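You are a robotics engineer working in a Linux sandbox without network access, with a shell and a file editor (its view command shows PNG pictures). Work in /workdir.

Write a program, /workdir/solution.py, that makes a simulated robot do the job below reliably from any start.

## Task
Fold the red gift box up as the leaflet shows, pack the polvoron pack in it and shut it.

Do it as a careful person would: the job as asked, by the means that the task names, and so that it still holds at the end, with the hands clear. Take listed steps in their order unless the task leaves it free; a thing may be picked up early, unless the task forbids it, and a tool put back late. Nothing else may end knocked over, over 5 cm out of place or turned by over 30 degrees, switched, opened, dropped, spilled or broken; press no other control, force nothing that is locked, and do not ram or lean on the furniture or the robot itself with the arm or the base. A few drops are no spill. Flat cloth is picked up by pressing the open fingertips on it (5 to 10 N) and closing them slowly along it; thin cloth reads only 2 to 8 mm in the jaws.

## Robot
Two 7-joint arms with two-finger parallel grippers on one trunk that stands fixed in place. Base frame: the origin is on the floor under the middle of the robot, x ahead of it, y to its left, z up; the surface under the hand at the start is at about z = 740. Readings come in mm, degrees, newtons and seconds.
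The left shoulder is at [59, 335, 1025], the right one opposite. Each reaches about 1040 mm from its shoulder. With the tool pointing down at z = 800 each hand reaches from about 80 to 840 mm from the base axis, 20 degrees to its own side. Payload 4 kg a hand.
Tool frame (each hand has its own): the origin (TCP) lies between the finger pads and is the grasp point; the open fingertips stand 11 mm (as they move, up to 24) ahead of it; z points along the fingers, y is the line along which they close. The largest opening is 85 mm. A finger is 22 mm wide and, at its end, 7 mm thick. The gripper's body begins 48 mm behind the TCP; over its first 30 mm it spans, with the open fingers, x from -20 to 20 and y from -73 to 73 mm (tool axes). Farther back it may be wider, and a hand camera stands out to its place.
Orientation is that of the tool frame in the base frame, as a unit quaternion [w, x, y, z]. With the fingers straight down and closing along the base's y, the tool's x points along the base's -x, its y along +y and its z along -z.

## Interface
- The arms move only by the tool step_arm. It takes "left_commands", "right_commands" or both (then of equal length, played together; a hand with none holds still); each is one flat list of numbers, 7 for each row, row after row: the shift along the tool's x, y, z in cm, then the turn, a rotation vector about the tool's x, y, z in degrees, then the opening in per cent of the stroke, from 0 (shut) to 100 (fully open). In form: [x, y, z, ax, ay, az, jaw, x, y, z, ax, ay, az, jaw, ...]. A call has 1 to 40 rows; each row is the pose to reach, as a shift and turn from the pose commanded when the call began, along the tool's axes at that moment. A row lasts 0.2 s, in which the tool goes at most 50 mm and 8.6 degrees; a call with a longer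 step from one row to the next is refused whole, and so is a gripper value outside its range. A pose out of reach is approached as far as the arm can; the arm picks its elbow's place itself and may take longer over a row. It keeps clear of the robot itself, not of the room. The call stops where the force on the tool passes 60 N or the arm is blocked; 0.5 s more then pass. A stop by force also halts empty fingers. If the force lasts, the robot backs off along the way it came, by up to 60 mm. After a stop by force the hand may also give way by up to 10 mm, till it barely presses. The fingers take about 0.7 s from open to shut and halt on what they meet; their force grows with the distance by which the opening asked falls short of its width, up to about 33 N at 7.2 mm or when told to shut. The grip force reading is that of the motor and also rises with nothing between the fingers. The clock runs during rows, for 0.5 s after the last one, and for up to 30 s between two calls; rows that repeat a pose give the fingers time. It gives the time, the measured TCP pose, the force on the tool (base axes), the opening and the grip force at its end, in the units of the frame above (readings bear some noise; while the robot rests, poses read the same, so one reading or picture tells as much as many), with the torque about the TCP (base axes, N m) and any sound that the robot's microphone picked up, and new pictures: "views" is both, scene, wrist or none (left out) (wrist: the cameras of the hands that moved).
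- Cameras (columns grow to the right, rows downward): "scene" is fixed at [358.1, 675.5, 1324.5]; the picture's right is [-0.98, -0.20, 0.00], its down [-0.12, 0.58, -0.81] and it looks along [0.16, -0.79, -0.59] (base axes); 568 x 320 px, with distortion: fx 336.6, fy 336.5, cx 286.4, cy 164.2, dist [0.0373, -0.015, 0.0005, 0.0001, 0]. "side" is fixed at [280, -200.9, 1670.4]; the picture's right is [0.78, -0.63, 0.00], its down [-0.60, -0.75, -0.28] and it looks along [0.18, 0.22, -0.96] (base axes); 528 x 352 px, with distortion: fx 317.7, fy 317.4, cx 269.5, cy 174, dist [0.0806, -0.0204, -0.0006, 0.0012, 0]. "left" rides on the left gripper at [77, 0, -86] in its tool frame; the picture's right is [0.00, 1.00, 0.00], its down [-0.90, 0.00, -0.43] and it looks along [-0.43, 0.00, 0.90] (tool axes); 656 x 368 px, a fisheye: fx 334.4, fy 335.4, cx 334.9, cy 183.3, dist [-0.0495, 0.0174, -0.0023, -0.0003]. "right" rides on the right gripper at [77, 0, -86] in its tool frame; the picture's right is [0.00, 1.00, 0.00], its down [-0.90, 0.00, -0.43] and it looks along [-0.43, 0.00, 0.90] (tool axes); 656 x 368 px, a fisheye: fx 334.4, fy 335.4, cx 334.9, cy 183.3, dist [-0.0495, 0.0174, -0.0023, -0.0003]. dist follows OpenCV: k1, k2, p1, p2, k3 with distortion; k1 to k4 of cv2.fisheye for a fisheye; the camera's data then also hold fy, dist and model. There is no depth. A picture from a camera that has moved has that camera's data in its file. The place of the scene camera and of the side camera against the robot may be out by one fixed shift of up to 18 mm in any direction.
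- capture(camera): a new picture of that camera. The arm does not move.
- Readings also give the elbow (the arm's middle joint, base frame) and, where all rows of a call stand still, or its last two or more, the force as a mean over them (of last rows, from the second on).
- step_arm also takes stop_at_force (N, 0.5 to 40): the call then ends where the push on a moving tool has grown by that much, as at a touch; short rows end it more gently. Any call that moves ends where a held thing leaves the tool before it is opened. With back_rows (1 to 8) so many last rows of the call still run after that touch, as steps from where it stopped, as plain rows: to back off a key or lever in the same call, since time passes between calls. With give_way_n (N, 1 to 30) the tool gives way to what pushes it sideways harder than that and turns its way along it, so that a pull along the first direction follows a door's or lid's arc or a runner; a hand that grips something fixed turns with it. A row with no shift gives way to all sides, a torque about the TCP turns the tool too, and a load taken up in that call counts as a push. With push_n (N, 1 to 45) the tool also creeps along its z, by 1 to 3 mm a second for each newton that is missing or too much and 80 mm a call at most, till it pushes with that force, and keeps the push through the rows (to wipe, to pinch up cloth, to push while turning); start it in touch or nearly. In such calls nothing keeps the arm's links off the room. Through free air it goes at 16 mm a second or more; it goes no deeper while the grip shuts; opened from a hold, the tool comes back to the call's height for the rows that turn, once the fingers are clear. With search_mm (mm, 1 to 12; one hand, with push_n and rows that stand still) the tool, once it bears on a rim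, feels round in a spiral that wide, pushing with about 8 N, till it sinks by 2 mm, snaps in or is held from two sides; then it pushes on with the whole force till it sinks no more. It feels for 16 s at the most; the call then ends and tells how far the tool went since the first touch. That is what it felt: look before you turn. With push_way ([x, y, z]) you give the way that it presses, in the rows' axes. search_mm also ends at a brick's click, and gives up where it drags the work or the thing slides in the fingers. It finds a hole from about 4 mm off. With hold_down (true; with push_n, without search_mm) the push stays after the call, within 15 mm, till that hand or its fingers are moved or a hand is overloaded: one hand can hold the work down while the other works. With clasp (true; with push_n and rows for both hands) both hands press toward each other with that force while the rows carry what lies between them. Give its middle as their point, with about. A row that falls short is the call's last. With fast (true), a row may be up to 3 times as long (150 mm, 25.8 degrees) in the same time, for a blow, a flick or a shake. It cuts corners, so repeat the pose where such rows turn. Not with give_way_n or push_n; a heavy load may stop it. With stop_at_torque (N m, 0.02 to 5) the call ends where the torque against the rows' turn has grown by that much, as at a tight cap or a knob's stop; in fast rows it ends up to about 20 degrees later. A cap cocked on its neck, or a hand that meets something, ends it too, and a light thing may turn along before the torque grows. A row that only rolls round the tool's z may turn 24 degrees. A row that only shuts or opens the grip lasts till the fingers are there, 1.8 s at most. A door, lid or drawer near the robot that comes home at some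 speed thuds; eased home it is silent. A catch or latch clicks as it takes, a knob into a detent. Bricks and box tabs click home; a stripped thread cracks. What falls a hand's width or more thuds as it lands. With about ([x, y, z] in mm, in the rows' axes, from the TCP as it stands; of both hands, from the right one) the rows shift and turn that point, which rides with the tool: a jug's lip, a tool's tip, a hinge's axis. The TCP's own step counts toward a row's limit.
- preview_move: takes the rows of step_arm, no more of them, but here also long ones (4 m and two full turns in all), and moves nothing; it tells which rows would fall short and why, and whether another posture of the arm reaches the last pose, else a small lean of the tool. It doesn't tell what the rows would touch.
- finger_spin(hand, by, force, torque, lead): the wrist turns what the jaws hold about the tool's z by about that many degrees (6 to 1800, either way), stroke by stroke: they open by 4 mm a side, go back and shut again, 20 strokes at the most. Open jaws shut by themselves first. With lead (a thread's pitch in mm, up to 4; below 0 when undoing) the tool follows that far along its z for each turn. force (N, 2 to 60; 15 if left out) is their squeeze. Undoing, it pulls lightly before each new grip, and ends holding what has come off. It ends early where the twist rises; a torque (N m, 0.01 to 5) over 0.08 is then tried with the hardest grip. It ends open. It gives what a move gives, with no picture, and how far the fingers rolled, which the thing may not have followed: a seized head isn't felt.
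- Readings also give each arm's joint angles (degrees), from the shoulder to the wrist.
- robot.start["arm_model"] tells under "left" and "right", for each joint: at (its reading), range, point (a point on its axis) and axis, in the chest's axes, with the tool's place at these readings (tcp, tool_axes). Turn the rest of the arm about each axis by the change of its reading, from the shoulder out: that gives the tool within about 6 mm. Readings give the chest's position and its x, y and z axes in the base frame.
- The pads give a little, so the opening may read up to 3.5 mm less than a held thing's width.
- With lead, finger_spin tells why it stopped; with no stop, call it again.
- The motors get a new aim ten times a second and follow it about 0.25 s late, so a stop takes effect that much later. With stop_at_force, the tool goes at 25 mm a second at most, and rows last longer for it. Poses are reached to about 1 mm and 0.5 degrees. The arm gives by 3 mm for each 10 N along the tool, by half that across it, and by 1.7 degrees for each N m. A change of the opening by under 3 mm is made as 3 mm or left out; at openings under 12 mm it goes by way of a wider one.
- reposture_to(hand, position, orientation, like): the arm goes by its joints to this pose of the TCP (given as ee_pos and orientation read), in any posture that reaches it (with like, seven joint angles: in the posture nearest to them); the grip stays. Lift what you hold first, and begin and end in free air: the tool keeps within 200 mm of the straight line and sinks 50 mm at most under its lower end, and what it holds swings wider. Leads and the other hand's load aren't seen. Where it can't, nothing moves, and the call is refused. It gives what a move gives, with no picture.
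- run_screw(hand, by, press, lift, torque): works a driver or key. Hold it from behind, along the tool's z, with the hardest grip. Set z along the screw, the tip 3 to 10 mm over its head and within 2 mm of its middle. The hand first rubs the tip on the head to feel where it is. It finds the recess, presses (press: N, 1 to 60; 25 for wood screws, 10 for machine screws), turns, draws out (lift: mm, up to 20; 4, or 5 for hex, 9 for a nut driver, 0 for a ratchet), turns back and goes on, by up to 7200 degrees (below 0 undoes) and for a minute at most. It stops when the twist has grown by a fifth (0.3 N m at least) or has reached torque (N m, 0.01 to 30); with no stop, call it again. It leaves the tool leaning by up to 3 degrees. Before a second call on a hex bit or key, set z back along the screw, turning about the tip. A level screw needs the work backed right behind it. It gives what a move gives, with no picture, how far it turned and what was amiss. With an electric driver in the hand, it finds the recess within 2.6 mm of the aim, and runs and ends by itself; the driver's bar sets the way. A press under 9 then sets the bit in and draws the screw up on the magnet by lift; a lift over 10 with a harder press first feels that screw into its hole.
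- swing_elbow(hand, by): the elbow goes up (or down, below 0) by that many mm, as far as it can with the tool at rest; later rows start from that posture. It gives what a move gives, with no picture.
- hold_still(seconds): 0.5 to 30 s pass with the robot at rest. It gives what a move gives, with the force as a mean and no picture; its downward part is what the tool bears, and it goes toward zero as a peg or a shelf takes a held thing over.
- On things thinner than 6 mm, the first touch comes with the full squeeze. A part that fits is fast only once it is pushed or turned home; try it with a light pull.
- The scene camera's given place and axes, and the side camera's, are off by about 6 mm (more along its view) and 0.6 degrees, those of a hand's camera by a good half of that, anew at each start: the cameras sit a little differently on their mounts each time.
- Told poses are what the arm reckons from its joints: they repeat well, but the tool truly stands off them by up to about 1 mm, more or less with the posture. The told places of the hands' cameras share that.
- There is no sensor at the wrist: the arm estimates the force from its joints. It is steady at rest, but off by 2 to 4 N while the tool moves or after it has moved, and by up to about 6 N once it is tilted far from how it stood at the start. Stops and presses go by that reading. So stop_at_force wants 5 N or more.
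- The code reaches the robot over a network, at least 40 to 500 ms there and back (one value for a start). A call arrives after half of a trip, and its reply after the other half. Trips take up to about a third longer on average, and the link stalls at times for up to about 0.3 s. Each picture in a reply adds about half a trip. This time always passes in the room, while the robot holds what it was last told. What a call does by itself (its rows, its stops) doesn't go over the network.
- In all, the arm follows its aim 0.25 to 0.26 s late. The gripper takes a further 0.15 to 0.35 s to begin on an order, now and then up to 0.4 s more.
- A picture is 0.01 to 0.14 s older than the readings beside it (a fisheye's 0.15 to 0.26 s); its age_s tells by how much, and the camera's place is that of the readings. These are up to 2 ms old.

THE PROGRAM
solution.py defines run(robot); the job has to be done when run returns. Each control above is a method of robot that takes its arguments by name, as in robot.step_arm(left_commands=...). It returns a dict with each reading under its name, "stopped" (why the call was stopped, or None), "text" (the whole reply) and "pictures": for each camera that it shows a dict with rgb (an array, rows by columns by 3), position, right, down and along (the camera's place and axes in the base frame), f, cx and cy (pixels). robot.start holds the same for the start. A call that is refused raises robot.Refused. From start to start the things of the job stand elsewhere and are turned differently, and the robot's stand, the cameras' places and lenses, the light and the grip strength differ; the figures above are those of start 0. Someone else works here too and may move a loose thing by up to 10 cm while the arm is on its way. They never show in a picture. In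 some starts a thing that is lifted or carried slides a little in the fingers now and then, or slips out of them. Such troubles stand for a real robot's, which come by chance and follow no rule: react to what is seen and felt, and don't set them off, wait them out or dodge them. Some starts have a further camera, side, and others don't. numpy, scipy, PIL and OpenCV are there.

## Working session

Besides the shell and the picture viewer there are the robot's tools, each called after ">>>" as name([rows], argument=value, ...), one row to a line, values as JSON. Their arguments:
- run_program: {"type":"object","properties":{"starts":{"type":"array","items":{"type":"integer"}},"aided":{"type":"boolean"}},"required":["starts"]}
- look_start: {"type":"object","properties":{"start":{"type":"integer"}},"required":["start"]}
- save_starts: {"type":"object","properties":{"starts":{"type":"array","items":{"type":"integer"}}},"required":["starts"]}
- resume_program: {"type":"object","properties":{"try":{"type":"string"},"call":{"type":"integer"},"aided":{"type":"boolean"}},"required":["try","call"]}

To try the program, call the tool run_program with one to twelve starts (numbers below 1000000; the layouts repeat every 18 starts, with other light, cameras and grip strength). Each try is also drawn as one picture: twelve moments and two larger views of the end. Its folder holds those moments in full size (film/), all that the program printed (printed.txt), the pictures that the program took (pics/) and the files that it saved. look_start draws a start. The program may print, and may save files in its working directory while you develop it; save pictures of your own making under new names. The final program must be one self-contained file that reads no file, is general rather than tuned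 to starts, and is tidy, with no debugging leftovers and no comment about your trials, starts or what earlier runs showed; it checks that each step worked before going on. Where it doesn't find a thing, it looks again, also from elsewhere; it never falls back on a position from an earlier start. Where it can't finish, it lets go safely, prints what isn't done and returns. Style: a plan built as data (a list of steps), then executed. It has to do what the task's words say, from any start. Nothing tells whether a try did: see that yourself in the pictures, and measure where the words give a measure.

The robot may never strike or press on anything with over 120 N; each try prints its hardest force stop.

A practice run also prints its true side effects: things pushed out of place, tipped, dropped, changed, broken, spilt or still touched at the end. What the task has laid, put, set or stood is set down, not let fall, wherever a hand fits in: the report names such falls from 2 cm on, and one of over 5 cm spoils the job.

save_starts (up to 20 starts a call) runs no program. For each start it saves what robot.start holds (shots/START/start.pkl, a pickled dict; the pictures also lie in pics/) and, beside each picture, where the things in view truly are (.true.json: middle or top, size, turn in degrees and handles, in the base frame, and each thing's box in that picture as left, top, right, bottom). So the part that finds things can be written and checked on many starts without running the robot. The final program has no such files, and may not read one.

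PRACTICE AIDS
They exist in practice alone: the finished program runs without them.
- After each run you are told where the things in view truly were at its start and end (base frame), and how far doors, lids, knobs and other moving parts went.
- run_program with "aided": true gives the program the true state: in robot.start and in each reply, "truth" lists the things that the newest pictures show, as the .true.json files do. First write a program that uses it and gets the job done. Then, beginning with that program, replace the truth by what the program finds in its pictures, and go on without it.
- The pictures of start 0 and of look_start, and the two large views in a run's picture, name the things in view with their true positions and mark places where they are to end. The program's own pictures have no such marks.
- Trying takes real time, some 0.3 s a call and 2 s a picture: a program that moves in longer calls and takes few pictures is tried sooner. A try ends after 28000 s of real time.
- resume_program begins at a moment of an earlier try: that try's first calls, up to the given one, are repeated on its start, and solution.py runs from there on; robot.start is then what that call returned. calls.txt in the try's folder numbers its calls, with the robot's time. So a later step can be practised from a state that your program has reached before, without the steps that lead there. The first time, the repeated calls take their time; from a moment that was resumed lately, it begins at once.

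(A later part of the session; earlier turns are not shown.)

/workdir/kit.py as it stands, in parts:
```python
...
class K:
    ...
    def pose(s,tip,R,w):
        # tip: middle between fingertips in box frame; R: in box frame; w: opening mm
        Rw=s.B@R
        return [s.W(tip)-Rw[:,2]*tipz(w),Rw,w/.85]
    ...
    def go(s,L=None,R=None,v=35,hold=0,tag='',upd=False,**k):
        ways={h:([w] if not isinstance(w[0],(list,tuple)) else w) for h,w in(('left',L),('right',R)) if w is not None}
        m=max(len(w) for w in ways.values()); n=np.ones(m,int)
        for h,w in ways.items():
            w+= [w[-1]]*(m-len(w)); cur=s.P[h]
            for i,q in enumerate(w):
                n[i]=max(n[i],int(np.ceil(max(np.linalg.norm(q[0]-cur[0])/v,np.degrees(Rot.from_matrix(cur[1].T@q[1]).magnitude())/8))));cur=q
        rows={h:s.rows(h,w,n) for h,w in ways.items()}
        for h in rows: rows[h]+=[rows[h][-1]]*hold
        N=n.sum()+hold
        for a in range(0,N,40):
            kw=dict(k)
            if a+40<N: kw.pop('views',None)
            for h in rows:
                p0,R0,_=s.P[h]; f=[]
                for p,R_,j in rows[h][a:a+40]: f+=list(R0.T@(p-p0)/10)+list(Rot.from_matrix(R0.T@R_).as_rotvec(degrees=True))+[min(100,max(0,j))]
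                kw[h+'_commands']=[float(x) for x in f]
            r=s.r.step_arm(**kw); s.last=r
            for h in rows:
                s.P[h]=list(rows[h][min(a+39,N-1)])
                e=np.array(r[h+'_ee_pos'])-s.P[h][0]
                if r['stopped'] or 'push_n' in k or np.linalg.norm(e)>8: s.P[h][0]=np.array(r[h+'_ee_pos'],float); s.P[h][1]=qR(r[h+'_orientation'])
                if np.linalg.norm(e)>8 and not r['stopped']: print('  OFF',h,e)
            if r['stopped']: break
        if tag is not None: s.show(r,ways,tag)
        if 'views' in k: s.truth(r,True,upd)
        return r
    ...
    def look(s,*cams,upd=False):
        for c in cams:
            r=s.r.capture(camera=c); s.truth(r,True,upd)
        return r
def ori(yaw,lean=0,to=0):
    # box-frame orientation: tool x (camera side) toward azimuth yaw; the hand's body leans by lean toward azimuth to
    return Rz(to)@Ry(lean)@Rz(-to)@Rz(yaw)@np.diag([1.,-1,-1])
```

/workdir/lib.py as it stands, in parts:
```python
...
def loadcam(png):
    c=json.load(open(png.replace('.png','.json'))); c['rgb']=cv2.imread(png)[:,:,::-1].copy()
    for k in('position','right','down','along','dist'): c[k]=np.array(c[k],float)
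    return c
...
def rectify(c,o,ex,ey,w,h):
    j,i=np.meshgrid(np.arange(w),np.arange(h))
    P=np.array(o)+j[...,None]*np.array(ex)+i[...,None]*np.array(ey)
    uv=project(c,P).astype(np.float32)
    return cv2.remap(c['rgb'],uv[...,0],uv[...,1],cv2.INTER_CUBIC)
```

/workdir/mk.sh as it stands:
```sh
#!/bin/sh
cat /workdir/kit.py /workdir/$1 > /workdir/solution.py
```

```bash
cd /workdir; python3 - <<'EOF'
s=open('kit.py').read()
s=s.replace("if r['stopped'] or 'push_n' in k or np.linalg.norm(e)>8:","off=np.linalg.norm(e+np.array(r[h+'_contact_force'])*-0.3)>10\n                if r['stopped'] or 'push_n' in k or off:")
s=s.replace("if np.linalg.norm(e)>8 and not r['stopped']","if off and not r['stopped']")
open('kit.py','w').write(s)
EOF
cat > e4.py <<'EOF'
def run(robot):
    k=K(robot)
    Rh=ori(90,20,90)
    k.go(R=k.pose([100,30,200],ori(180,15,90),85),L=k.pose([-80,-115,60],ori(-180),0),hold=3,tag=None)
    k.go(R=k.pose([0,25,60],Rh,85),hold=3,tag=None)
    k.go(R=k.pose([0,25,10],Rh,85),hold=1,tag=None)
    k.go(R=k.pose([0,25,-8],Rh,85),v=3,hold=3)
    def P(y,z,lean=0):
        R=ori(-180,lean,-90); o=R@np.array([0,7,0])
        return k.pose(np.array([-30,y,z])-o,R,0)
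    k.go(L=P(-107,25),hold=3,tag=None)
    k.go(L=[P(-107,4),P(-107,1),P(-107,-1.5)],hold=3,tag=None)
    k.go(L=P(-97,-1.5),v=2,hold=2)
    for l in (10,20,30,40):
        k.go(L=[P(-97,14*np.sin(np.radians(x))-1.5,x) for x in (l-7.5,l-5,l-2.5,l)],v=2,hold=2); k.look('left')
    k.go(L=[P(-92,12,40),P(-85,15,40)],v=2,hold=2); k.look('left')
    for a in (45,60,75,90,105,120,135):
        t=np.radians(a)
        def A(a,r=35):
            t=np.radians(a); return P(-51-r*np.cos(t),r*np.sin(t),min(40,max(-10,100-a)))
        k.go(L=[A(b) for b in range(30,a+1,15)],v=8,hold=2); k.look('left')
        k.go(L=[A(b) for b in range(a,29,-15)]+[P(-110,15,40)],v=15,hold=4,tag=None); k.look('left')
        if k.ang['F']<15:
            k.go(L=[P(-107,4),P(-107,1),P(-107,-1.5)],hold=3,tag=None)
            k.go(L=[P(-97,-1.5)]+[P(-97,14*np.sin(np.radians(x))-1.5,x) for x in range(5,41,5)]+[P(-92,12,40),P(-85,15,40)],v=2,tag=None)
        else: k.go(L=[P(-110,10,40),P(-85,12,40)],tag=None)
    k.go(L=P(-110,15,40))
    robot.hold_still(seconds=20); k.look('left')
EOF
./mk.sh e4.py
```

```text
(no output)
```

>>> run_program(starts=[4], aided=true)

```text
start 4: the program ran to its end; ended at 124 s after 62 calls; force stops 0; side effects: gift box is still touched; picture: runs/008_start4/film.png
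truly, at the start (base frame, mm): red gift box middle [383.0, 96.0, 741.0], turned -90.0 degrees; polvoron pack middle [426.0, -288.0, 753.0], turned -91.0 degrees; red gift box inside top [387.0, 96.0, 742.0], turned -90.0 degrees; red gift box left lid wing middle [537.0, 198.0, 741.0], turned to 0.0 degrees (shut 90.0, open 0.0); red gift box left back ear middle [458.0, 207.0, 741.0], turned to 0.0 degrees (shut 90.0, open 0.0); red gift box lid middle [536.0, 96.0, 741.0], turned to -0.0 degrees (shut 90.0, open 0.0); red gift box back wall middle [460.0, 96.0, 741.0], turned to -0.0 degrees (shut 90.0, open 0.0); red gift box tuck flap middle [608.0, 96.0, 741.0], turned to -0.0 degrees (shut 90.0, open 0.0); red gift box left outer wall middle [383.0, 213.0, 741.0], turned to -0.0 degrees (shut 90.0, open 0.0); red gift box left wall top middle [383.0, 242.0, 741.0], turned to -0.0 degrees (shut 90.0, open 0.0); red gift box left inner wall middle [383.0, 269.0, 741.0], turned to -0.0 degrees (shut 90.0, open 0.0); red gift box right inner wall middle [382.0, -76.0, 741.0], turned to -0.0 degrees (shut 90.0, open 0.0); red gift box right lid wing middle [537.0, -6.0, 741.0], turned to 0.0 degrees (shut 90.0, open 0.0); red gift box right wall top middle [382.0, -49.0, 741.0], turned to -0.0 degrees (shut 90.0, open 0.0); red gift box right back ear middle [458.0, -14.0, 741.0], turned to 0.0 degrees (shut 90.0, open 0.0); red gift box left front ear middle [308.0, 207.0, 741.0], turned to -0.0 degrees (shut 90.0, open 0.0)
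truly, at the end (base frame, mm): red gift box middle [385.0, 98.0, 741.0], turned -90.0 degrees; polvoron pack middle [426.0, -288.0, 753.0], turned -91.0 degrees; red gift box inside top [389.0, 98.0, 742.0], turned -90.0 degrees; red gift box back wall middle [462.0, 98.0, 741.0], turned to 0.1 degrees (shut 90.0, open 0.0); red gift box front wall middle [308.0, 99.0, 741.0], turned to -0.0 degrees (shut 90.0, open 0.0); red gift box left front ear middle [310.0, 209.0, 741.0], turned to 0.0 degrees (shut 90.0, open 0.0); red gift box right back ear middle [460.0, -12.0, 741.0], turned to 0.1 degrees (shut 90.0, open 0.0); red gift box left back ear middle [460.0, 209.0, 741.0], turned to 0.1 degrees (shut 90.0, open 0.0); red gift box right outer wall middle [384.0, -18.0, 741.0], turned to 0.2 degrees (shut 90.0, open 0.0); red gift box left outer wall middle [385.0, 215.0, 741.0], turned to 0.0 degrees (shut 90.0, open 0.0); red gift box lid middle [538.0, 98.0, 741.0], turned to -0.1 degrees (shut 90.0, open 0.0); red gift box right front ear middle [309.0, -12.0, 741.0], turned to 0.0 degrees (shut 90.0, open 0.0); red gift box right wall top middle [384.0, -47.0, 741.0], turned to -0.0 degrees (shut 90.0, open 0.0); red gift box left wall top middle [385.0, 244.0, 741.0], turned to -0.0 degrees (shut 90.0, open 0.0); red gift box right lid wing middle [539.0, -4.0, 741.0], turned to -0.0 degrees (shut 90.0, open 0.0); red gift box left lid wing middle [540.0, 200.0, 741.0], turned to 0.0 degrees (shut 90.0, open 0.0)
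truly, parts that move: red gift box left lid wing turns from 90 (shut) to 0 (open) degrees: 0 at the start, 0 to 0 on the way, 0 at the end; red gift box left back ear turns from 90 (shut) to 0 (open) degrees: 0 at the start, 0 to 0.1 on the way, 0.1 at the end; red gift box lid turns from 90 (shut) to 0 (open) degrees: -0 at the start, -0.1 to -0 on the way, -0.1 at the end; red gift box back wall turns from 90 (shut) to 0 (open) degrees: -0 at the start, -0 to 0.1 on the way, 0.1 at the end; red gift box tuck flap turns from 90 (shut) to 0 (open) degrees: -0 at the start, -0 to -0 on the way, -0 at the end; red gift box left outer wall turns from 90 (shut) to 0 (open) degrees: -0 at the start, -0 to -0 on the way, 0 at the end; red gift box left wall top turns from 90 (shut) to 0 (open) degrees: -0 at the start, -0 to -0 on the way, -0 at the end; red gift box left inner wall turns from 90 (shut) to 0 (open) degrees: -0 at the start, -0 to -0 on the way, -0 at the end
 t11.1 R tip[-0.6 24.8  4.3] F[ 4.9 -4.4 22.2] w85.5  
 t16.8 L tip[ -29.6 -106.5    0.7] F[-3.3 -5.   7.8] w0.0  
 t18.7 L tip[ -29.5 -103.7    1. ] F[-2.  -3.3  2.6] w0.0  
   T: box [383.0, 97.0, 741.0] yaw -90.0 tilt 0
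 t22.2 L tip[ -28.2 -103.6    1.1] F[-0.9  0.  -0.5] w0.0  
   T: box [383.0, 97.0, 741.0] yaw -90.0 tilt 0
 t23.6 L tip[ -27.1 -102.1    1.5] F[-2.6 -0.4 -1.2] w0.0  
   T: box [383.0, 97.0, 741.0] yaw -90.0 tilt 0
 t25.0 L tip[ -24.8 -101.8    1.8] F[-0.8  0.7  0.9] w0.0  
   T: box [383.0, 97.0, 741.0] yaw -90.0 tilt 0
  OFF left [ 9.1 -5.1 -1.6]
 t28.0 L tip[-25.3 -87.6   5.1] F[-1.9 -1.7 -0.4] w0.0  
   T: box [383.0, 97.0, 741.0] yaw -90.0 tilt 0
  OFF left [ -1.   -5.1 -10.5]
 t29.2 L tip[-25.3 -87.4   6.4] F[-1.  -0.3 -1.3] w0.0  
   T: box [383.0, 97.0, 741.0] yaw -90.0 tilt 0
  OFF left [34.3 -5.9  0.5]
   T: box [383.0, 97.0, 741.0] yaw -90.0 tilt 0
  OFF left [ -1.   -1.7 -12.2]
 t38.5 L tip[-28.4 -82.3   9.4] F[-1.  -1.9 -1.5] w0.0  
   T: box [384.0, 97.0, 741.0] yaw -90.0 tilt 0
  OFF left [41.5 -2.9  6.9]
   T: box [384.0, 97.0, 741.0] yaw -90.0 tilt 0
  OFF left [  0.7  -1.5 -16.9]
 t48.3 L tip[-28.7 -74.   11.7] F[-1.2 -0.4  0. ] w0.0  
   T: box [384.0, 97.0, 741.0] yaw -90.0 tilt 0
  OFF left [54.2 -0.9 23.6]
   T: box [384.0, 98.0, 741.0] yaw -90.0 tilt 0
  OFF left [  2.1  -1.9 -22.1]
 t58.9 L tip[-28.1 -64.3  11.7] F[-2.7  0.7 -0.5] w0.0  
   T: box [384.0, 98.0, 741.0] yaw -90.0 tilt 0
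  OFF left [52.4 -1.  22.7]
   T: box [384.0, 98.0, 741.0] yaw -90.0 tilt 0
  OFF left [ -6.9  -1.6 -24.5]
 t70.0 L tip[-28.6 -60.8  10.9] F[-1.2 -0.6 -2.2] w0.0  the left forearm leant on something, up to 6 N
   T: box [384.0, 98.0, 741.0] yaw -90.0 tilt 0
  OFF left [53.2 -0.9 22.1]
   T: box [384.0, 98.0, 741.0] yaw -90.0 tilt 0
  OFF left [-18.   -1.2 -21. ]
 t81.4 L tip[-28.9 -61.3  11.2] F[-1.2  0.7  0.3] w0.0  the left forearm leant on something, up to 11 N
   T: box [384.0, 98.0, 741.0] yaw -90.0 tilt 0
  OFF left [53.6 -0.7 21.3]
   T: box [384.0, 98.0, 741.0] yaw -90.0 tilt 0
  OFF left [-24.9  -2.5 -14.5]
 t93.0 L tip[-27.5 -60.9  12.1] F[-5.4 -1.3 -1.8] w0.0  the left forearm leant on something, up to 13 N
   T: box [384.0, 98.0, 741.0] yaw -90.0 tilt 0
  OFF left [53.3 -0.3 21.3]
   T: box [385.0, 98.0, 741.0] yaw -90.0 tilt 0
  OFF left [13.2 -2.4 -2.1]
 t102.7 L tip[ -27.8 -109.5    4.2] F[-1.1  1.  -1.4] w0.0  
   T: box [385.0, 98.0, 741.0] yaw -90.0 tilt 0
```

```bash
cd /workdir
cat > e5.py <<'EOF'
def run(robot):
    k=K(robot)
    Rh=ori(0,20,0)
    k.go(R=k.pose([100,-30,200],ori(-45,15,0),85),L=k.pose([-150,-70,60],ori(-90),0),hold=3,tag=None)
    k.go(R=k.pose([-10,-30,60],Rh,85),hold=3,tag=None)
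    k.go(R=k.pose([-10,-30,10],Rh,85),hold=1,tag=None)
    k.go(R=k.pose([-10,-30,-8],Rh,85),v=3,hold=3)
    def P(x,z,lean=0,y=-70):
        R=ori(0,lean,180); o=R@np.array([11,0,0])
        return k.pose(np.array([x,y,z])-o,R,0)
    def P(x,z,lean=0,y=-70):
        R=ori(-180,lean,180); o=R@np.array([-11,0,0])
        return k.pose(np.array([x,y,z])-o,R,0)
    k.go(L=P(-138,25),hold=3,tag=None)
    k.go(L=[P(-138,4),P(-138,1),P(-138,-1.5)],hold=3,tag=None)
    k.go(L=P(-129,-1.5),v=2,hold=2)
    def A(a,r,lean): 
        t=np.radians(a); return P(-88.4-r*np.cos(t),r*np.sin(t)-1.5,lean)
    for a in (5,10,15,20,30,40):
        k.go(L=[A(a-2.5,40.5,(a-2.5)*.5),A(a,40.5,a*.5)],v=2,hold=2); k.look('right')
    for a in (45,60,75,90,105,120,135):
        k.go(L=[A(b,30,min(20,max(-10,100-b))) for b in range(45,a+1,15)],v=8,hold=2); k.look('right')
        k.go(L=[A(b,30,min(20,max(-10,100-b))) for b in range(a,44,-15)]+[P(-125,10,20),P(-140,10,20)],v=15,hold=4,tag=None); k.look('right')
        if k.ang['LFe']<12: break
        k.go(L=[P(-140,7.5,20),P(-120,7.5,20)],tag=None)
    k.go(L=P(-140,15,20))
    robot.hold_still(seconds=20); k.look('right')
EOF
./mk.sh e5.py
```

```text
(no output)
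```

>>> run_program(starts=[4], aided=true)

```text
start 4: the program ran to its end; ended at 102 s after 57 calls; force stops 0; side effects: gift box is still touched; gift box front is still touched; picture: runs/009_start4/film.png
truly, at the start (base frame, mm): red gift box middle [383.0, 96.0, 741.0], turned -90.0 degrees; polvoron pack middle [426.0, -288.0, 753.0], turned -91.0 degrees; red gift box inside top [387.0, 96.0, 742.0], turned -90.0 degrees; red gift box left lid wing middle [537.0, 198.0, 741.0], turned to 0.0 degrees (shut 90.0, open 0.0); red gift box left back ear middle [458.0, 207.0, 741.0], turned to 0.0 degrees (shut 90.0, open 0.0); red gift box lid middle [536.0, 96.0, 741.0], turned to -0.0 degrees (shut 90.0, open 0.0); red gift box back wall middle [460.0, 96.0, 741.0], turned to -0.0 degrees (shut 90.0, open 0.0); red gift box tuck flap middle [608.0, 96.0, 741.0], turned to -0.0 degrees (shut 90.0, open 0.0); red gift box left outer wall middle [383.0, 213.0, 741.0], turned to -0.0 degrees (shut 90.0, open 0.0); red gift box left wall top middle [383.0, 242.0, 741.0], turned to -0.0 degrees (shut 90.0, open 0.0); red gift box left inner wall middle [383.0, 269.0, 741.0], turned to -0.0 degrees (shut 90.0, open 0.0); red gift box right inner wall middle [382.0, -76.0, 741.0], turned to -0.0 degrees (shut 90.0, open 0.0); red gift box right lid wing middle [537.0, -6.0, 741.0], turned to 0.0 degrees (shut 90.0, open 0.0); red gift box right wall top middle [382.0, -49.0, 741.0], turned to -0.0 degrees (shut 90.0, open 0.0); red gift box right back ear middle [458.0, -14.0, 741.0], turned to 0.0 degrees (shut 90.0, open 0.0); red gift box left front ear middle [308.0, 207.0, 741.0], turned to -0.0 degrees (shut 90.0, open 0.0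)
truly, at the end (base frame, mm): red gift box middle [383.0, 97.0, 741.0], turned -90.0 degrees; polvoron pack middle [426.0, -288.0, 753.0], turned -91.0 degrees; red gift box inside top [387.0, 97.0, 742.0], turned -90.0 degrees; red gift box front wall middle [306.0, 97.0, 741.0], turned to 0.0 degrees (shut 90.0, open 0.0); red gift box left front ear middle [308.0, 192.0, 762.0], turned to 74.0 degrees (shut 90.0, open 0.0); red gift box left wall top middle [383.0, 243.0, 741.0], turned to -0.0 degrees (shut 90.0, open 0.0); red gift box left inner wall middle [383.0, 270.0, 741.0], turned to -0.0 degrees (shut 90.0, open 0.0); red gift box left outer wall middle [383.0, 214.0, 741.0], turned to 0.0 degrees (shut 90.0, open 0.0); red gift box back wall middle [460.0, 97.0, 741.0], turned to 0.0 degrees (shut 90.0, open 0.0); red gift box right front ear middle [308.0, -13.0, 741.0], turned to 0.1 degrees (shut 90.0, open 0.0); red gift box right outer wall middle [383.0, -20.0, 741.0], turned to 0.0 degrees (shut 90.0, open 0.0); red gift box left back ear middle [458.0, 208.0, 741.0], turned to 0.0 degrees (shut 90.0, open 0.0); red gift box right wall top middle [384.0, -48.0, 741.0], turned to -0.0 degrees (shut 90.0, open 0.0); red gift box right back ear middle [459.0, -13.0, 741.0], turned to 0.0 degrees (shut 90.0, open 0.0); red gift box right inner wall middle [384.0, -76.0, 741.0], turned to -0.0 degrees (shut 90.0, open 0.0); red gift box lid middle [536.0, 98.0, 741.0], turned to -0.0 degrees (shut 90.0, open 0.0)
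truly, parts that move: red gift box left lid wing turns from 90 (shut) to 0 (open) degrees: 0 at the start, 0 to 0 on the way, 0 at the end; red gift box left back ear turns from 90 (shut) to 0 (open) degrees: 0 at the start, 0 to 0 on the way, 0 at the end; red gift box lid turns from 90 (shut) to 0 (open) degrees: -0 at the start, -0 to -0 on the way, -0 at the end; red gift box back wall turns from 90 (shut) to 0 (open) degrees: -0 at the start, -0 to -0 on the way, 0 at the end; red gift box tuck flap turns from 90 (shut) to 0 (open) degrees: -0 at the start, -0 to -0 on the way, -0 at the end; red gift box left outer wall turns from 90 (shut) to 0 (open) degrees: -0 at the start, -0 to -0 on the way, 0 at the end; red gift box left wall top turns from 90 (shut) to 0 (open) degrees: -0 at the start, -0 to -0 on the way, -0 at the end; red gift box left inner wall turns from 90 (shut) to 0 (open) degrees: -0 at the start, -0 to -0 on the way, -0 at the end
 t9.3 R tip[-10.  -29.8   4.7] F[ 6.  -1.6 24.9] w85.5  
 t17.0 L tip[-147.1  -70.6   -0.3] F[-16.9   2.1   5.3] w0.0  
 t18.5 L tip[-146.7  -70.3    1.5] F[-16.1   0.6   0.2] w0.0  
   T: LFe=2 box [383.0, 97.0, 741.0] yaw -90.0 tilt 0
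 t20.2 L tip[-146.3  -70.5    4.4] F[-15.8   1.1  -0.4] w0.0  
   T: LFe=7 box [383.0, 97.0, 741.0] yaw -90.0 tilt 0
 t22.0 L tip[-145.5  -70.5    7.5] F[-14.9   0.5   0.8] w0.0  
   T: LFe=11 box [383.0, 97.0, 741.0] yaw -90.0 tilt 0
 t23.8 L tip[-144.6  -70.5   10.6] F[-14.1  -0.4   5.3] w0.0  
   T: LFe=16 box [383.0, 97.0, 741.0] yaw -90.0 tilt 0
 t25.8 L tip[-141.4  -70.6   17.1] F[-19.2   0.4   7.1] w0.0  
   T: LFe=26 box [383.0, 96.0, 741.0] yaw -90.0 tilt 0
 t27.7 L tip[-129.1  -70.6   20.9] F[-3.9 -1.8  1.7] w0.0  
   T: LFe=45 box [383.0, 96.0, 741.0] yaw -90.0 tilt 0
 t29.5 L tip[-119.6  -70.    16.6] F[-1.8 -1.1 -0.2] w0.0  
   T: LFe=55 box [383.0, 96.0, 741.0] yaw -90.0 tilt 0
   T: LFe=26 box [383.0, 96.0, 741.0] yaw -90.0 tilt 0
 t35.5 L tip[-113.3  -70.4   21.2] F[-0.9 -0.8  0.1] w0.0  
   T: LFe=64 box [383.0, 96.0, 741.0] yaw -90.0 tilt 0
   T: LFe=32 box [383.0, 96.0, 741.0] yaw -90.0 tilt 0
 t41.7 L tip[-106.2  -70.6   24. ] F[-3.3 -1.3 -0.9] w0.0  
   T: LFe=77 box [383.0, 96.0, 741.0] yaw -90.0 tilt 0
   T: LFe=38 box [383.0, 97.0, 741.0] yaw -90.0 tilt 0
 t48.9 L tip[-99.1 -69.5  26.9] F[-1.6 -1.  -2.4] w0.0  
   T: LFe=92 box [383.0, 97.0, 741.0] yaw -90.0 tilt 0
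   T: LFe=48 box [383.0, 97.0, 741.0] yaw -90.0 tilt 0
 t56.6 L tip[-91.4 -70.4  28.7] F[-2.   0.5 -0.9] w0.0  
   T: LFe=109 box [383.0, 97.0, 741.0] yaw -90.0 tilt 0
   T: LFe=57 box [383.0, 97.0, 741.0] yaw -90.0 tilt 0
 t65.1 L tip[-83.8 -70.1  27.6] F[-0.3  0.3 -0.4] w0.0  
   T: LFe=124 box [383.0, 97.0, 741.0] yaw -90.0 tilt 0
   T: LFe=65 box [383.0, 97.0, 741.0] yaw -90.0 tilt 0
 t74.2 L tip[-77.8 -70.4  21.7] F[-1.8  0.7 -1.2] w0.0  
   T: LFe=140 box [383.0, 97.0, 741.0] yaw -90.0 tilt 0
   T: LFe=74 box [383.0, 97.0, 741.0] yaw -90.0 tilt 0
 t80.8 L tip[-150.4  -70.5   11.3] F[-2.4 -2.1 -1.2] w0.0  
   T: LFe=74 box [383.0, 97.0, 741.0] yaw -90.0 tilt 0
```

```bash
cd /workdir
cat > e6.py <<'EOF'
def run(robot):
    k=K(robot)
    Rh=ori(-90,20,90)
    k.go(L=k.pose([0,130,200],ori(-135,15,90),85),R=k.pose([-30,-130,60],ori(-135),0),hold=3,tag=None)
    k.go(L=k.pose([0,35,60],Rh,85),hold=3,tag=None)
    Rh=ori(-90,40,90)
    k.go(L=k.pose([0,25,20],Rh,85),hold=1,tag=None)
    k.go(L=k.pose([0,25,-4],Rh,85),v=3,hold=3)
    def P(y,z,lean=0):
        R=ori(-90,lean,-90); o=R@np.array([-11,0,0])
        return k.pose(np.array([-30,y,z])-o,R,0)
    k.go(R=P(-107,25),hold=3,tag=None)
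    k.go(R=[P(-107,4),P(-107,1),P(-107,-2.5)],hold=3)
    k.go(R=P(-95,-2.5),v=2,hold=1)
    def A(a,r,lean): 
        t=np.radians(a); return P(-51-r*np.cos(t),r*np.sin(t)-1.5,lean)
    k.go(R=[A(a,44,a*.7) for a in range(5,31,5)],v=3,hold=1); k.look('side')
    k.go(R=[A(35,38,25),A(40,32,25)],v=3,hold=1); k.look('side')
    k.go(R=[A(b,32,25) for b in range(45,121,15)],v=8,hold=1); k.look('side')
    k.go(L=k.pose([0,45,-4],Rh,85),tag=None) if 0 else 0
    k.go(R=[A(135,32,25),P(-25,18,10),P(-20,12,0)],v=5,hold=1); k.look('scene')
    k.go(R=[P(-20,6,0),P(-20,0,0)],v=3,hold=2); k.look('scene')
    k.go(R=[P(-20,15,0),P(-50,40,0),P(-100,40,0)],v=15,hold=3); k.look('side')
    k.go(R=[P(-100,70,0),P(-15,70,10),P(-15,30,10)],v=25,hold=1,tag=None)
    for y,z in ((-46,30),(-60,20),(-75,3)):
        k.go(R=[P(y,z,10)],v=8,hold=1); k.look('side')
        k.go(R=[P(-15,30,10)],v=15,hold=3,tag=None); k.look('side')
EOF
./mk.sh e6.py
```

```text
(no output)
```

>>> run_program(starts=[1], aided=true)

```text
start 1: the program ran to its end; ended at 41 s after 32 calls; force stops 0; side effects: gift box is still touched; picture: runs/010_start1/film.png
truly, at the start (base frame, mm): red gift box middle [486.0, 151.0, 741.0], turned 4.0 degrees; polvoron pack middle [469.0, -187.0, 753.0], turned -91.0 degrees; red gift box inside top [486.0, 155.0, 742.0], turned 4.0 degrees; red gift box back wall middle [481.0, 228.0, 741.0], turned to -0.0 degrees (shut 90.0, open 0.0); red gift box lid middle [476.0, 304.0, 741.0], turned to -0.0 degrees (shut 90.0, open 0.0); red gift box right lid wing middle [578.0, 312.0, 741.0], turned to 0.0 degrees (shut 90.0, open 0.0); red gift box left lid wing middle [375.0, 299.0, 741.0], turned to 0.0 degrees (shut 90.0, open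 0.0); red gift box right back ear middle [591.0, 233.0, 741.0], turned to 0.0 degrees (shut 90.0, open 0.0); red gift box left back ear middle [371.0, 219.0, 741.0], turned to 0.0 degrees (shut 90.0, open 0.0); red gift box tuck flap middle [472.0, 376.0, 741.0], turned to -0.0 degrees (shut 90.0, open 0.0); red gift box right outer wall middle [603.0, 158.0, 741.0], turned to -0.0 degrees (shut 90.0, open 0.0); red gift box left outer wall middle [369.0, 144.0, 741.0], turned to -0.0 degrees (shut 90.0, open 0.0); red gift box right wall top middle [631.0, 160.0, 741.0], turned to -0.0 degrees (shut 90.0, open 0.0); red gift box left wall top middle [341.0, 142.0, 741.0], turned to -0.0 degrees (shut 90.0, open 0.0); red gift box front wall middle [491.0, 74.0, 741.0], turned to 0.0 degrees (shut 90.0, open 0.0); red gift box right inner wall middle [659.0, 162.0, 741.0], turned to -0.0 degrees (shut 90.0, open 0.0)
truly, at the end (base frame, mm): red gift box middle [486.0, 151.0, 741.0], turned 4.0 degrees; polvoron pack middle [469.0, -187.0, 753.0], turned -91.0 degrees; red gift box inside top [486.0, 155.0, 742.0], turned 4.0 degrees; red gift box back wall middle [482.0, 228.0, 741.0], turned to 0.1 degrees (shut 90.0, open 0.0); red gift box front wall middle [491.0, 74.0, 741.0], turned to -0.0 degrees (shut 90.0, open 0.0); red gift box left front ear middle [381.0, 69.0, 741.0], turned to 0.0 degrees (shut 90.0, open 0.0); red gift box left outer wall middle [370.0, 143.0, 741.0], turned to 0.0 degrees (shut 90.0, open 0.0); red gift box right back ear middle [592.0, 233.0, 741.0], turned to 0.0 degrees (shut 90.0, open 0.0); red gift box left back ear middle [372.0, 219.0, 741.0], turned to 0.1 degrees (shut 90.0, open 0.0); red gift box right outer wall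 middle [603.0, 158.0, 741.0], turned to 0.0 degrees (shut 90.0, open 0.0); red gift box lid middle [477.0, 303.0, 741.0], turned to -0.0 degrees (shut 90.0, open 0.0); red gift box left wall top middle [341.0, 142.0, 741.0], turned to -0.0 degrees (shut 90.0, open 0.0); red gift box right front ear middle [601.0, 82.0, 741.0], turned to -0.0 degrees (shut 90.0, open 0.0); red gift box right wall top middle [631.0, 160.0, 741.0], turned to -0.0 degrees (shut 90.0, open 0.0); red gift box left inner wall middle [314.0, 140.0, 741.0], turned to -0.0 degrees (shut 90.0, open 0.0); red gift box right lid wing middle [578.0, 311.0, 741.0], turned to -0.0 degrees (shut 90.0, open 0.0)
truly, parts that move: red gift box back wall turns from 90 (shut) to 0 (open) degrees: -0 at the start, -0 to 0.1 on the way, 0.1 at the end; red gift box lid turns from 90 (shut) to 0 (open) degrees: -0 at the start, -0 to -0 on the way, -0 at the end; red gift box right lid wing turns from 90 (shut) to 0 (open) degrees: 0 at the start, 0 to 0 on the way, -0 at the end; red gift box left lid wing turns from 90 (shut) to 0 (open) degrees: 0 at the start, 0 to 0 on the way, -0 at the end; red gift box right back ear turns from 90 (shut) to 0 (open) degrees: 0 at the start, 0 to 0 on the way, 0 at the end; red gift box left back ear turns from 90 (shut) to 0 (open) degrees: 0 at the start, 0 to 0.1 on the way, 0.1 at the end; red gift box tuck flap turns from 90 (shut) to 0 (open) degrees: -0 at the start, -0 to -0 on the way, -0 at the end; red gift box right outer wall turns from 90 (shut) to 0 (open) degrees: -0 at the start, -0 to -0 on the way, 0 at the end
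 t9.9 L tip[ 0.5 24.8  8.3] F[-2.   4.  30.4] w85.8  
 t14.2 R tip[ -30.3 -120.2    2. ] F[0.5 1.1 0.9] w0.0  
 t17.1 R tip[ -29.5 -107.8    2. ] F[0.  0.3 0.1] w0.0  
 t19.6 R tip[-28.5 -99.3  21.3] F[-0.8 -0.9  0.8] w0.0  
   T: box [486.0, 151.0, 741.0] yaw 4.0 tilt 0
 t22.6 R tip[-25.7 -88.1  19.2] F[-0.8  0.1  0.7] w0.0  
   T: box [486.0, 151.0, 741.0] yaw 4.0 tilt 0
 t26.1 R tip[-22.2 -47.   26.2] F[-0.8 -0.1  0.8] w0.0  
   T: box [486.0, 151.0, 741.0] yaw 4.0 tilt 0
  OFF right [ 7.9 -9.9  7.7]
 t28.6 R tip[-22.3 -38.2  20. ] F[-0.3  0.1  0.3] w0.0  
   T: box [486.0, 151.0, 741.0] yaw 4.0 tilt 0
  OFF right [ 5.7 -9.  17.5]
 t30.1 R tip[-24.3 -37.6  17.7] F[0.2 0.1 0.8] w0.0  
   T: box [486.0, 151.0, 741.0] yaw 4.0 tilt 0
  OFF right [  0.2  70.7 -22. ]
 t31.3 R tip[-24.2 -37.7  18.2] F[-1.2 -0.2  0.1] w0.0  
   T: box [486.0, 151.0, 741.0] yaw 4.0 tilt 0
  OFF right [  4.6 -12.7  -8.7]
  OFF right [ 3.5 16.2 -8.3]
 t33.6 R tip[-24.7 -42.3  19.6] F[-0.8  0.1 -0.2] w0.0  
   T: box [486.0, 151.0, 741.0] yaw 4.0 tilt 0
  OFF right [  5.6 -14.5  -8.7]
   T: box [486.0, 151.0, 741.0] yaw 4.0 tilt 0
  OFF right [ 0.6 21.8  0.8]
 t36.5 R tip[-27.2 -50.3  18.8] F[-1.2  0.2  0.5] w0.0  
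   T: box [486.0, 151.0, 741.0] yaw 4.0 tilt 0
  OFF right [  3.  -22.5  -8.2]
   T: box [486.0, 151.0, 741.0] yaw 4.0 tilt 0
  OFF right [-1.5 36.3 17.6]
 t38.9 R tip[-28.2 -50.6  18.6] F[-0.7 -0.2  0. ] w0.0  
   T: box [486.0, 151.0, 741.0] yaw 4.0 tilt 0
  OFF right [  2.7 -23.6  -9.6]
   T: box [486.0, 151.0, 741.0] yaw 4.0 tilt 0
```

```bash
cd /workdir; python3 sheet.py last side 1,3,5 3 1.2
```

```text
(no output)
```

View /workdir/v/a.png

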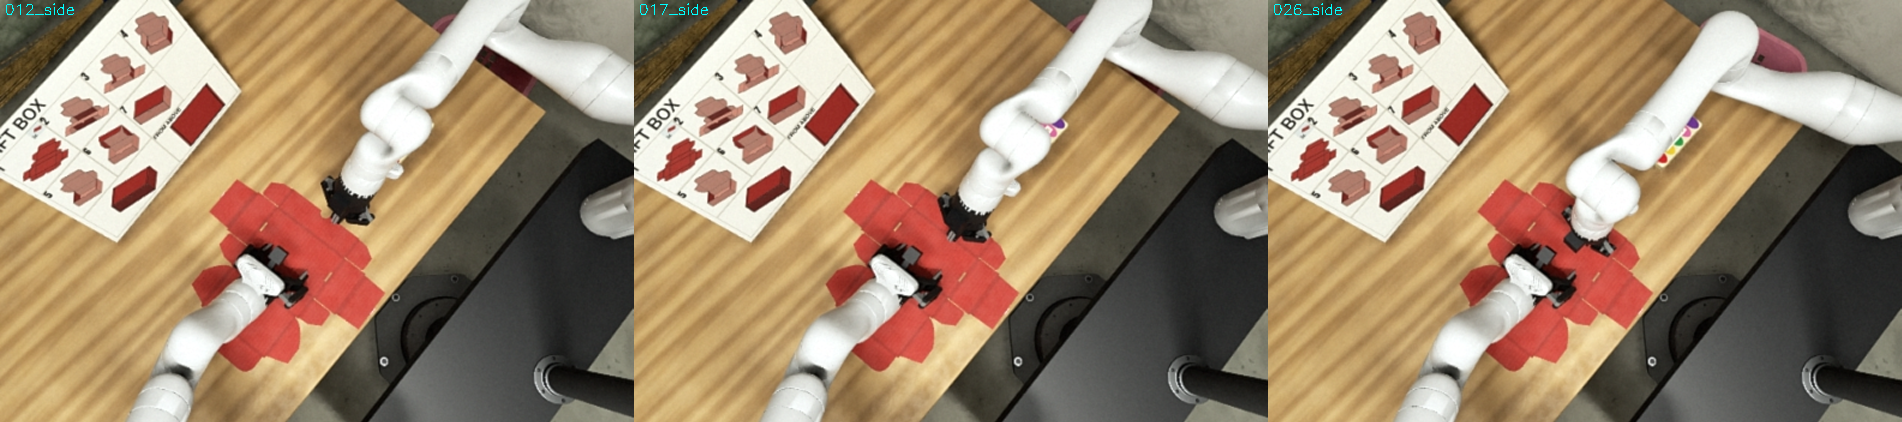

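```bash
cd /workdir; cat > e7.py <<'EOF'
def run(robot):
    k=K(robot)
    def txt(r): print('   >',[l for l in r['text'].split('\n') if not any(l.startswith(h+'_'+x) for h in('left','right') for x in('ee','ori','con','mean','mom','wid','gra','elb')) and not l.startswith('chest')])
    Rh=ori(-90,20,90)
    txt(k.go(L=k.pose([0,130,200],ori(-135,15,90),85),R=k.pose([-30,-130,60],ori(-135),0),hold=3))
    k.go(L=k.pose([0,35,60],Rh,85),hold=3,tag=None)
    Rh=ori(-90,40,90)
    k.go(L=k.pose([0,25,20],Rh,85),hold=1)
    def P(y,z,lean=0):
        R=ori(-90,lean,-90); o=R@np.array([-11,0,0])
        return k.pose(np.array([-30,y,z])-o,R,0)
    txt(k.go(R=P(-107,25),hold=3))
    def pv(q,n=10):
        p0,R0,_=k.P['right']; d=R0.T@(q[0]-p0)/10; rv=Rot.from_matrix(R0.T@q[1]).as_rotvec(degrees=True)
        f=[]
        for i in range(1,n+1): f+=list(d*i/n)+list(rv*i/n)+[0]
        r=robot.preview_move(right_commands=[float(x) for x in f]); print(r['text'][:700], list(r))
    pv(P(-7,25))
    txt(k.go(R=P(-7,25),hold=3))
EOF
./mk.sh e7.py
```

```text
(no output)
```

>>> run_program(starts=[1], aided=true)

```text
start 1: the program ran to its end; ended at 11 s after 6 calls; force stops 0; side effects: none; picture: runs/011_start1/film.png
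truly, at the start (base frame, mm): red gift box middle [486.0, 151.0, 741.0], turned 4.0 degrees; polvoron pack middle [469.0, -187.0, 753.0], turned -91.0 degrees; red gift box inside top [486.0, 155.0, 742.0], turned 4.0 degrees; red gift box back wall middle [481.0, 228.0, 741.0], turned to -0.0 degrees (shut 90.0, open 0.0); red gift box lid middle [476.0, 304.0, 741.0], turned to -0.0 degrees (shut 90.0, open 0.0); red gift box right lid wing middle [578.0, 312.0, 741.0], turned to 0.0 degrees (shut 90.0, open 0.0); red gift box left lid wing middle [375.0, 299.0, 741.0], turned to 0.0 degrees (shut 90.0, open 0.0); red gift box right back ear middle [591.0, 233.0, 741.0], turned to 0.0 degrees (shut 90.0, open 0.0); red gift box left back ear middle [371.0, 219.0, 741.0], turned to 0.0 degrees (shut 90.0, open 0.0); red gift box tuck flap middle [472.0, 376.0, 741.0], turned to -0.0 degrees (shut 90.0, open 0.0); red gift box right outer wall middle [603.0, 158.0, 741.0], turned to -0.0 degrees (shut 90.0, open 0.0); red gift box left outer wall middle [369.0, 144.0, 741.0], turned to -0.0 degrees (shut 90.0, open 0.0); red gift box right wall top middle [631.0, 160.0, 741.0], turned to -0.0 degrees (shut 90.0, open 0.0); red gift box left wall top middle [341.0, 142.0, 741.0], turned to -0.0 degrees (shut 90.0, open 0.0); red gift box front wall middle [491.0, 74.0, 741.0], turned to 0.0 degrees (shut 90.0, open 0.0); red gift box right inner wall middle [659.0, 162.0, 741.0], turned to -0.0 degrees (shut 90.0, open 0.0)
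truly, at the end (base frame, mm): red gift box middle [486.0, 151.0, 741.0], turned 4.0 degrees; polvoron pack middle [469.0, -187.0, 753.0], turned -91.0 degrees; red gift box inside top [486.0, 155.0, 742.0], turned 4.0 degrees; red gift box back wall middle [481.0, 228.0, 741.0], turned to -0.0 degrees (shut 90.0, open 0.0); red gift box front wall middle [491.0, 74.0, 741.0], turned to 0.0 degrees (shut 90.0, open 0.0); red gift box left front ear middle [381.0, 69.0, 741.0], turned to -0.0 degrees (shut 90.0, open 0.0); red gift box left back ear middle [371.0, 219.0, 741.0], turned to 0.0 degrees (shut 90.0, open 0.0); red gift box right back ear middle [591.0, 233.0, 741.0], turned to 0.0 degrees (shut 90.0, open 0.0); red gift box lid middle [476.0, 304.0, 741.0], turned to -0.0 degrees (shut 90.0, open 0.0); red gift box left outer wall middle [369.0, 144.0, 741.0], turned to -0.0 degrees (shut 90.0, open 0.0); red gift box right outer wall middle [603.0, 158.0, 741.0], turned to -0.0 degrees (shut 90.0, open 0.0); red gift box left wall top middle [341.0, 142.0, 741.0], turned to -0.0 degrees (shut 90.0, open 0.0); red gift box right wall top middle [631.0, 160.0, 741.0], turned to -0.0 degrees (shut 90.0, open 0.0); red gift box right front ear middle [601.0, 83.0, 741.0], turned to -0.0 degrees (shut 90.0, open 0.0); red gift box left lid wing middle [375.0, 299.0, 741.0], turned to 0.0 degrees (shut 90.0, open 0.0); red gift box right lid wing middle [578.0, 312.0, 741.0], turned to 0.0 degrees (shut 90.0, open 0.0)
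truly, parts that move: red gift box back wall turns from 90 (shut) to 0 (open) degrees: -0 at the start, -0 to -0 on the way, -0 at the end; red gift box lid turns from 90 (shut) to 0 (open) degrees: -0 at the start, -0 to -0 on the way, -0 at the end; red gift box right lid wing turns from 90 (shut) to 0 (open) degrees: 0 at the start, 0 to 0 on the way, 0 at the end; red gift box left lid wing turns from 90 (shut) to 0 (open) degrees: 0 at the start, 0 to 0 on the way, 0 at the end; red gift box right back ear turns from 90 (shut) to 0 (open) degrees: 0 at the start, 0 to 0 on the way, 0 at the end; red gift box left back ear turns from 90 (shut) to 0 (open) degrees: 0 at the start, 0 to 0 on the way, 0 at the end; red gift box tuck flap turns from 90 (shut) to 0 (open) degrees: -0 at the start, -0 to -0 on the way, -0 at the end; red gift box right outer wall turns from 90 (shut) to 0 (open) degrees: -0 at the start, -0 to -0 on the way, -0 at the end
 t2.9 L tip[  0.1 130.2 200.1] F[-0.2  1.7  0.8] w85.0 R tip[ -29.8 -129.8   60.1] F[-1.5  1.   0.5] w0.0  
   > ['clock: 2.9', 'left_joint angles: [-42.0, 31.2, -55.5, 100.8, 12.7, 57.4, 115.9]', 'right_joint angles: [22.7, 48.3, -32.5, 84.3, 29.2, 55.9, 165.8]', "left joints allow a turn about the tool's z of: [110.0, -330.0]", "right joints allow a turn about the tool's z of: [360.0, -30.0]"]
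 t7.0 L tip[ 0.2 25.2 19.6] F[0.3 0.5 1.5] w85.0  
 t9.5 R tip[ -29.7 -120.    29.7] F[-1.4 -0.6  1.1] w0.0  
   > ['clock: 9.5', 'left_joint angles: [-38.7, 62.2, -48.9, 112.1, 5.7, 21.0, 89.8]', 'right_joint angles: [9.1, 89.3, -101.2, 83.2, 90.6, 101.4, 175.2]', 'right hand out of reach, approached as far as the arm can: row 6 (row 6: joint 7 at its end (1 is at the shoulder); short by 5.0 mm and 6.0 degrees)', "right joints allow a turn about the tool's z of: [350.0, 0.0]"]
right hand would fall short: row 4, 5, 6, 7, 8, 9, 10 (row 4: joint 7 at its end (1 is at the shoulder); short by 11.0 mm and 1.0 degrees; another posture of the arm reaches the last pose) ['stopped', 'text', 'right hand would fall short', 'truth', 'pictures']
  OFF right [  8.1 -92.5   3.5]
 t10.6 R tip[ -28.4 -110.9   28.5] F[-1.8 -0.6  0.5] w0.0  
   > ['clock: 10.6', 'left_joint angles: [-38.7, 62.2, -48.9, 112.1, 5.7, 21.0, 89.8]', 'right_joint angles: [10.0, 87.6, -98.5, 81.6, 88.8, 99.0, 175.2]', 'right hand out of reach, approached as far as the arm can: row 1 (row 1: joint 7 at its end (1 is at the shoulder); short by 24.0 mm and 1.0 degrees)', "right joints allow a turn about the tool's z of: [350.0, 0.0]"]
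```

```bash
cd /workdir
python3 -c "
from lib import *
ims=[]
for s in range(18):
    c=loadcam(f'shots/{s}/pics/000_side.png'); k=4.0
    im=rectify(c,[1100,850,741],[0,-k,0],[-k,0,0],375,250)[:,:,::-1].copy()
    for x in (200,400,600,800): cv2.line(im,(0,int((1100-x)/k)),(375,int((1100-x)/k)),(255,255,0),1)
    for y in (-400,0,400): cv2.line(im,(int((850-y)/k),0),(int((850-y)/k),250),(255,255,0),1)
    cv2.putText(im,str(s),(5,20),0,.7,(0,255,0),2); ims.append(im)
ims+=[ims[0]*0]*2
cv2.imwrite('v/a.png',np.vstack([np.hstack(ims[i*5:i*5+5]) for i in range(4)]))
"
```

```text
(no output)
```

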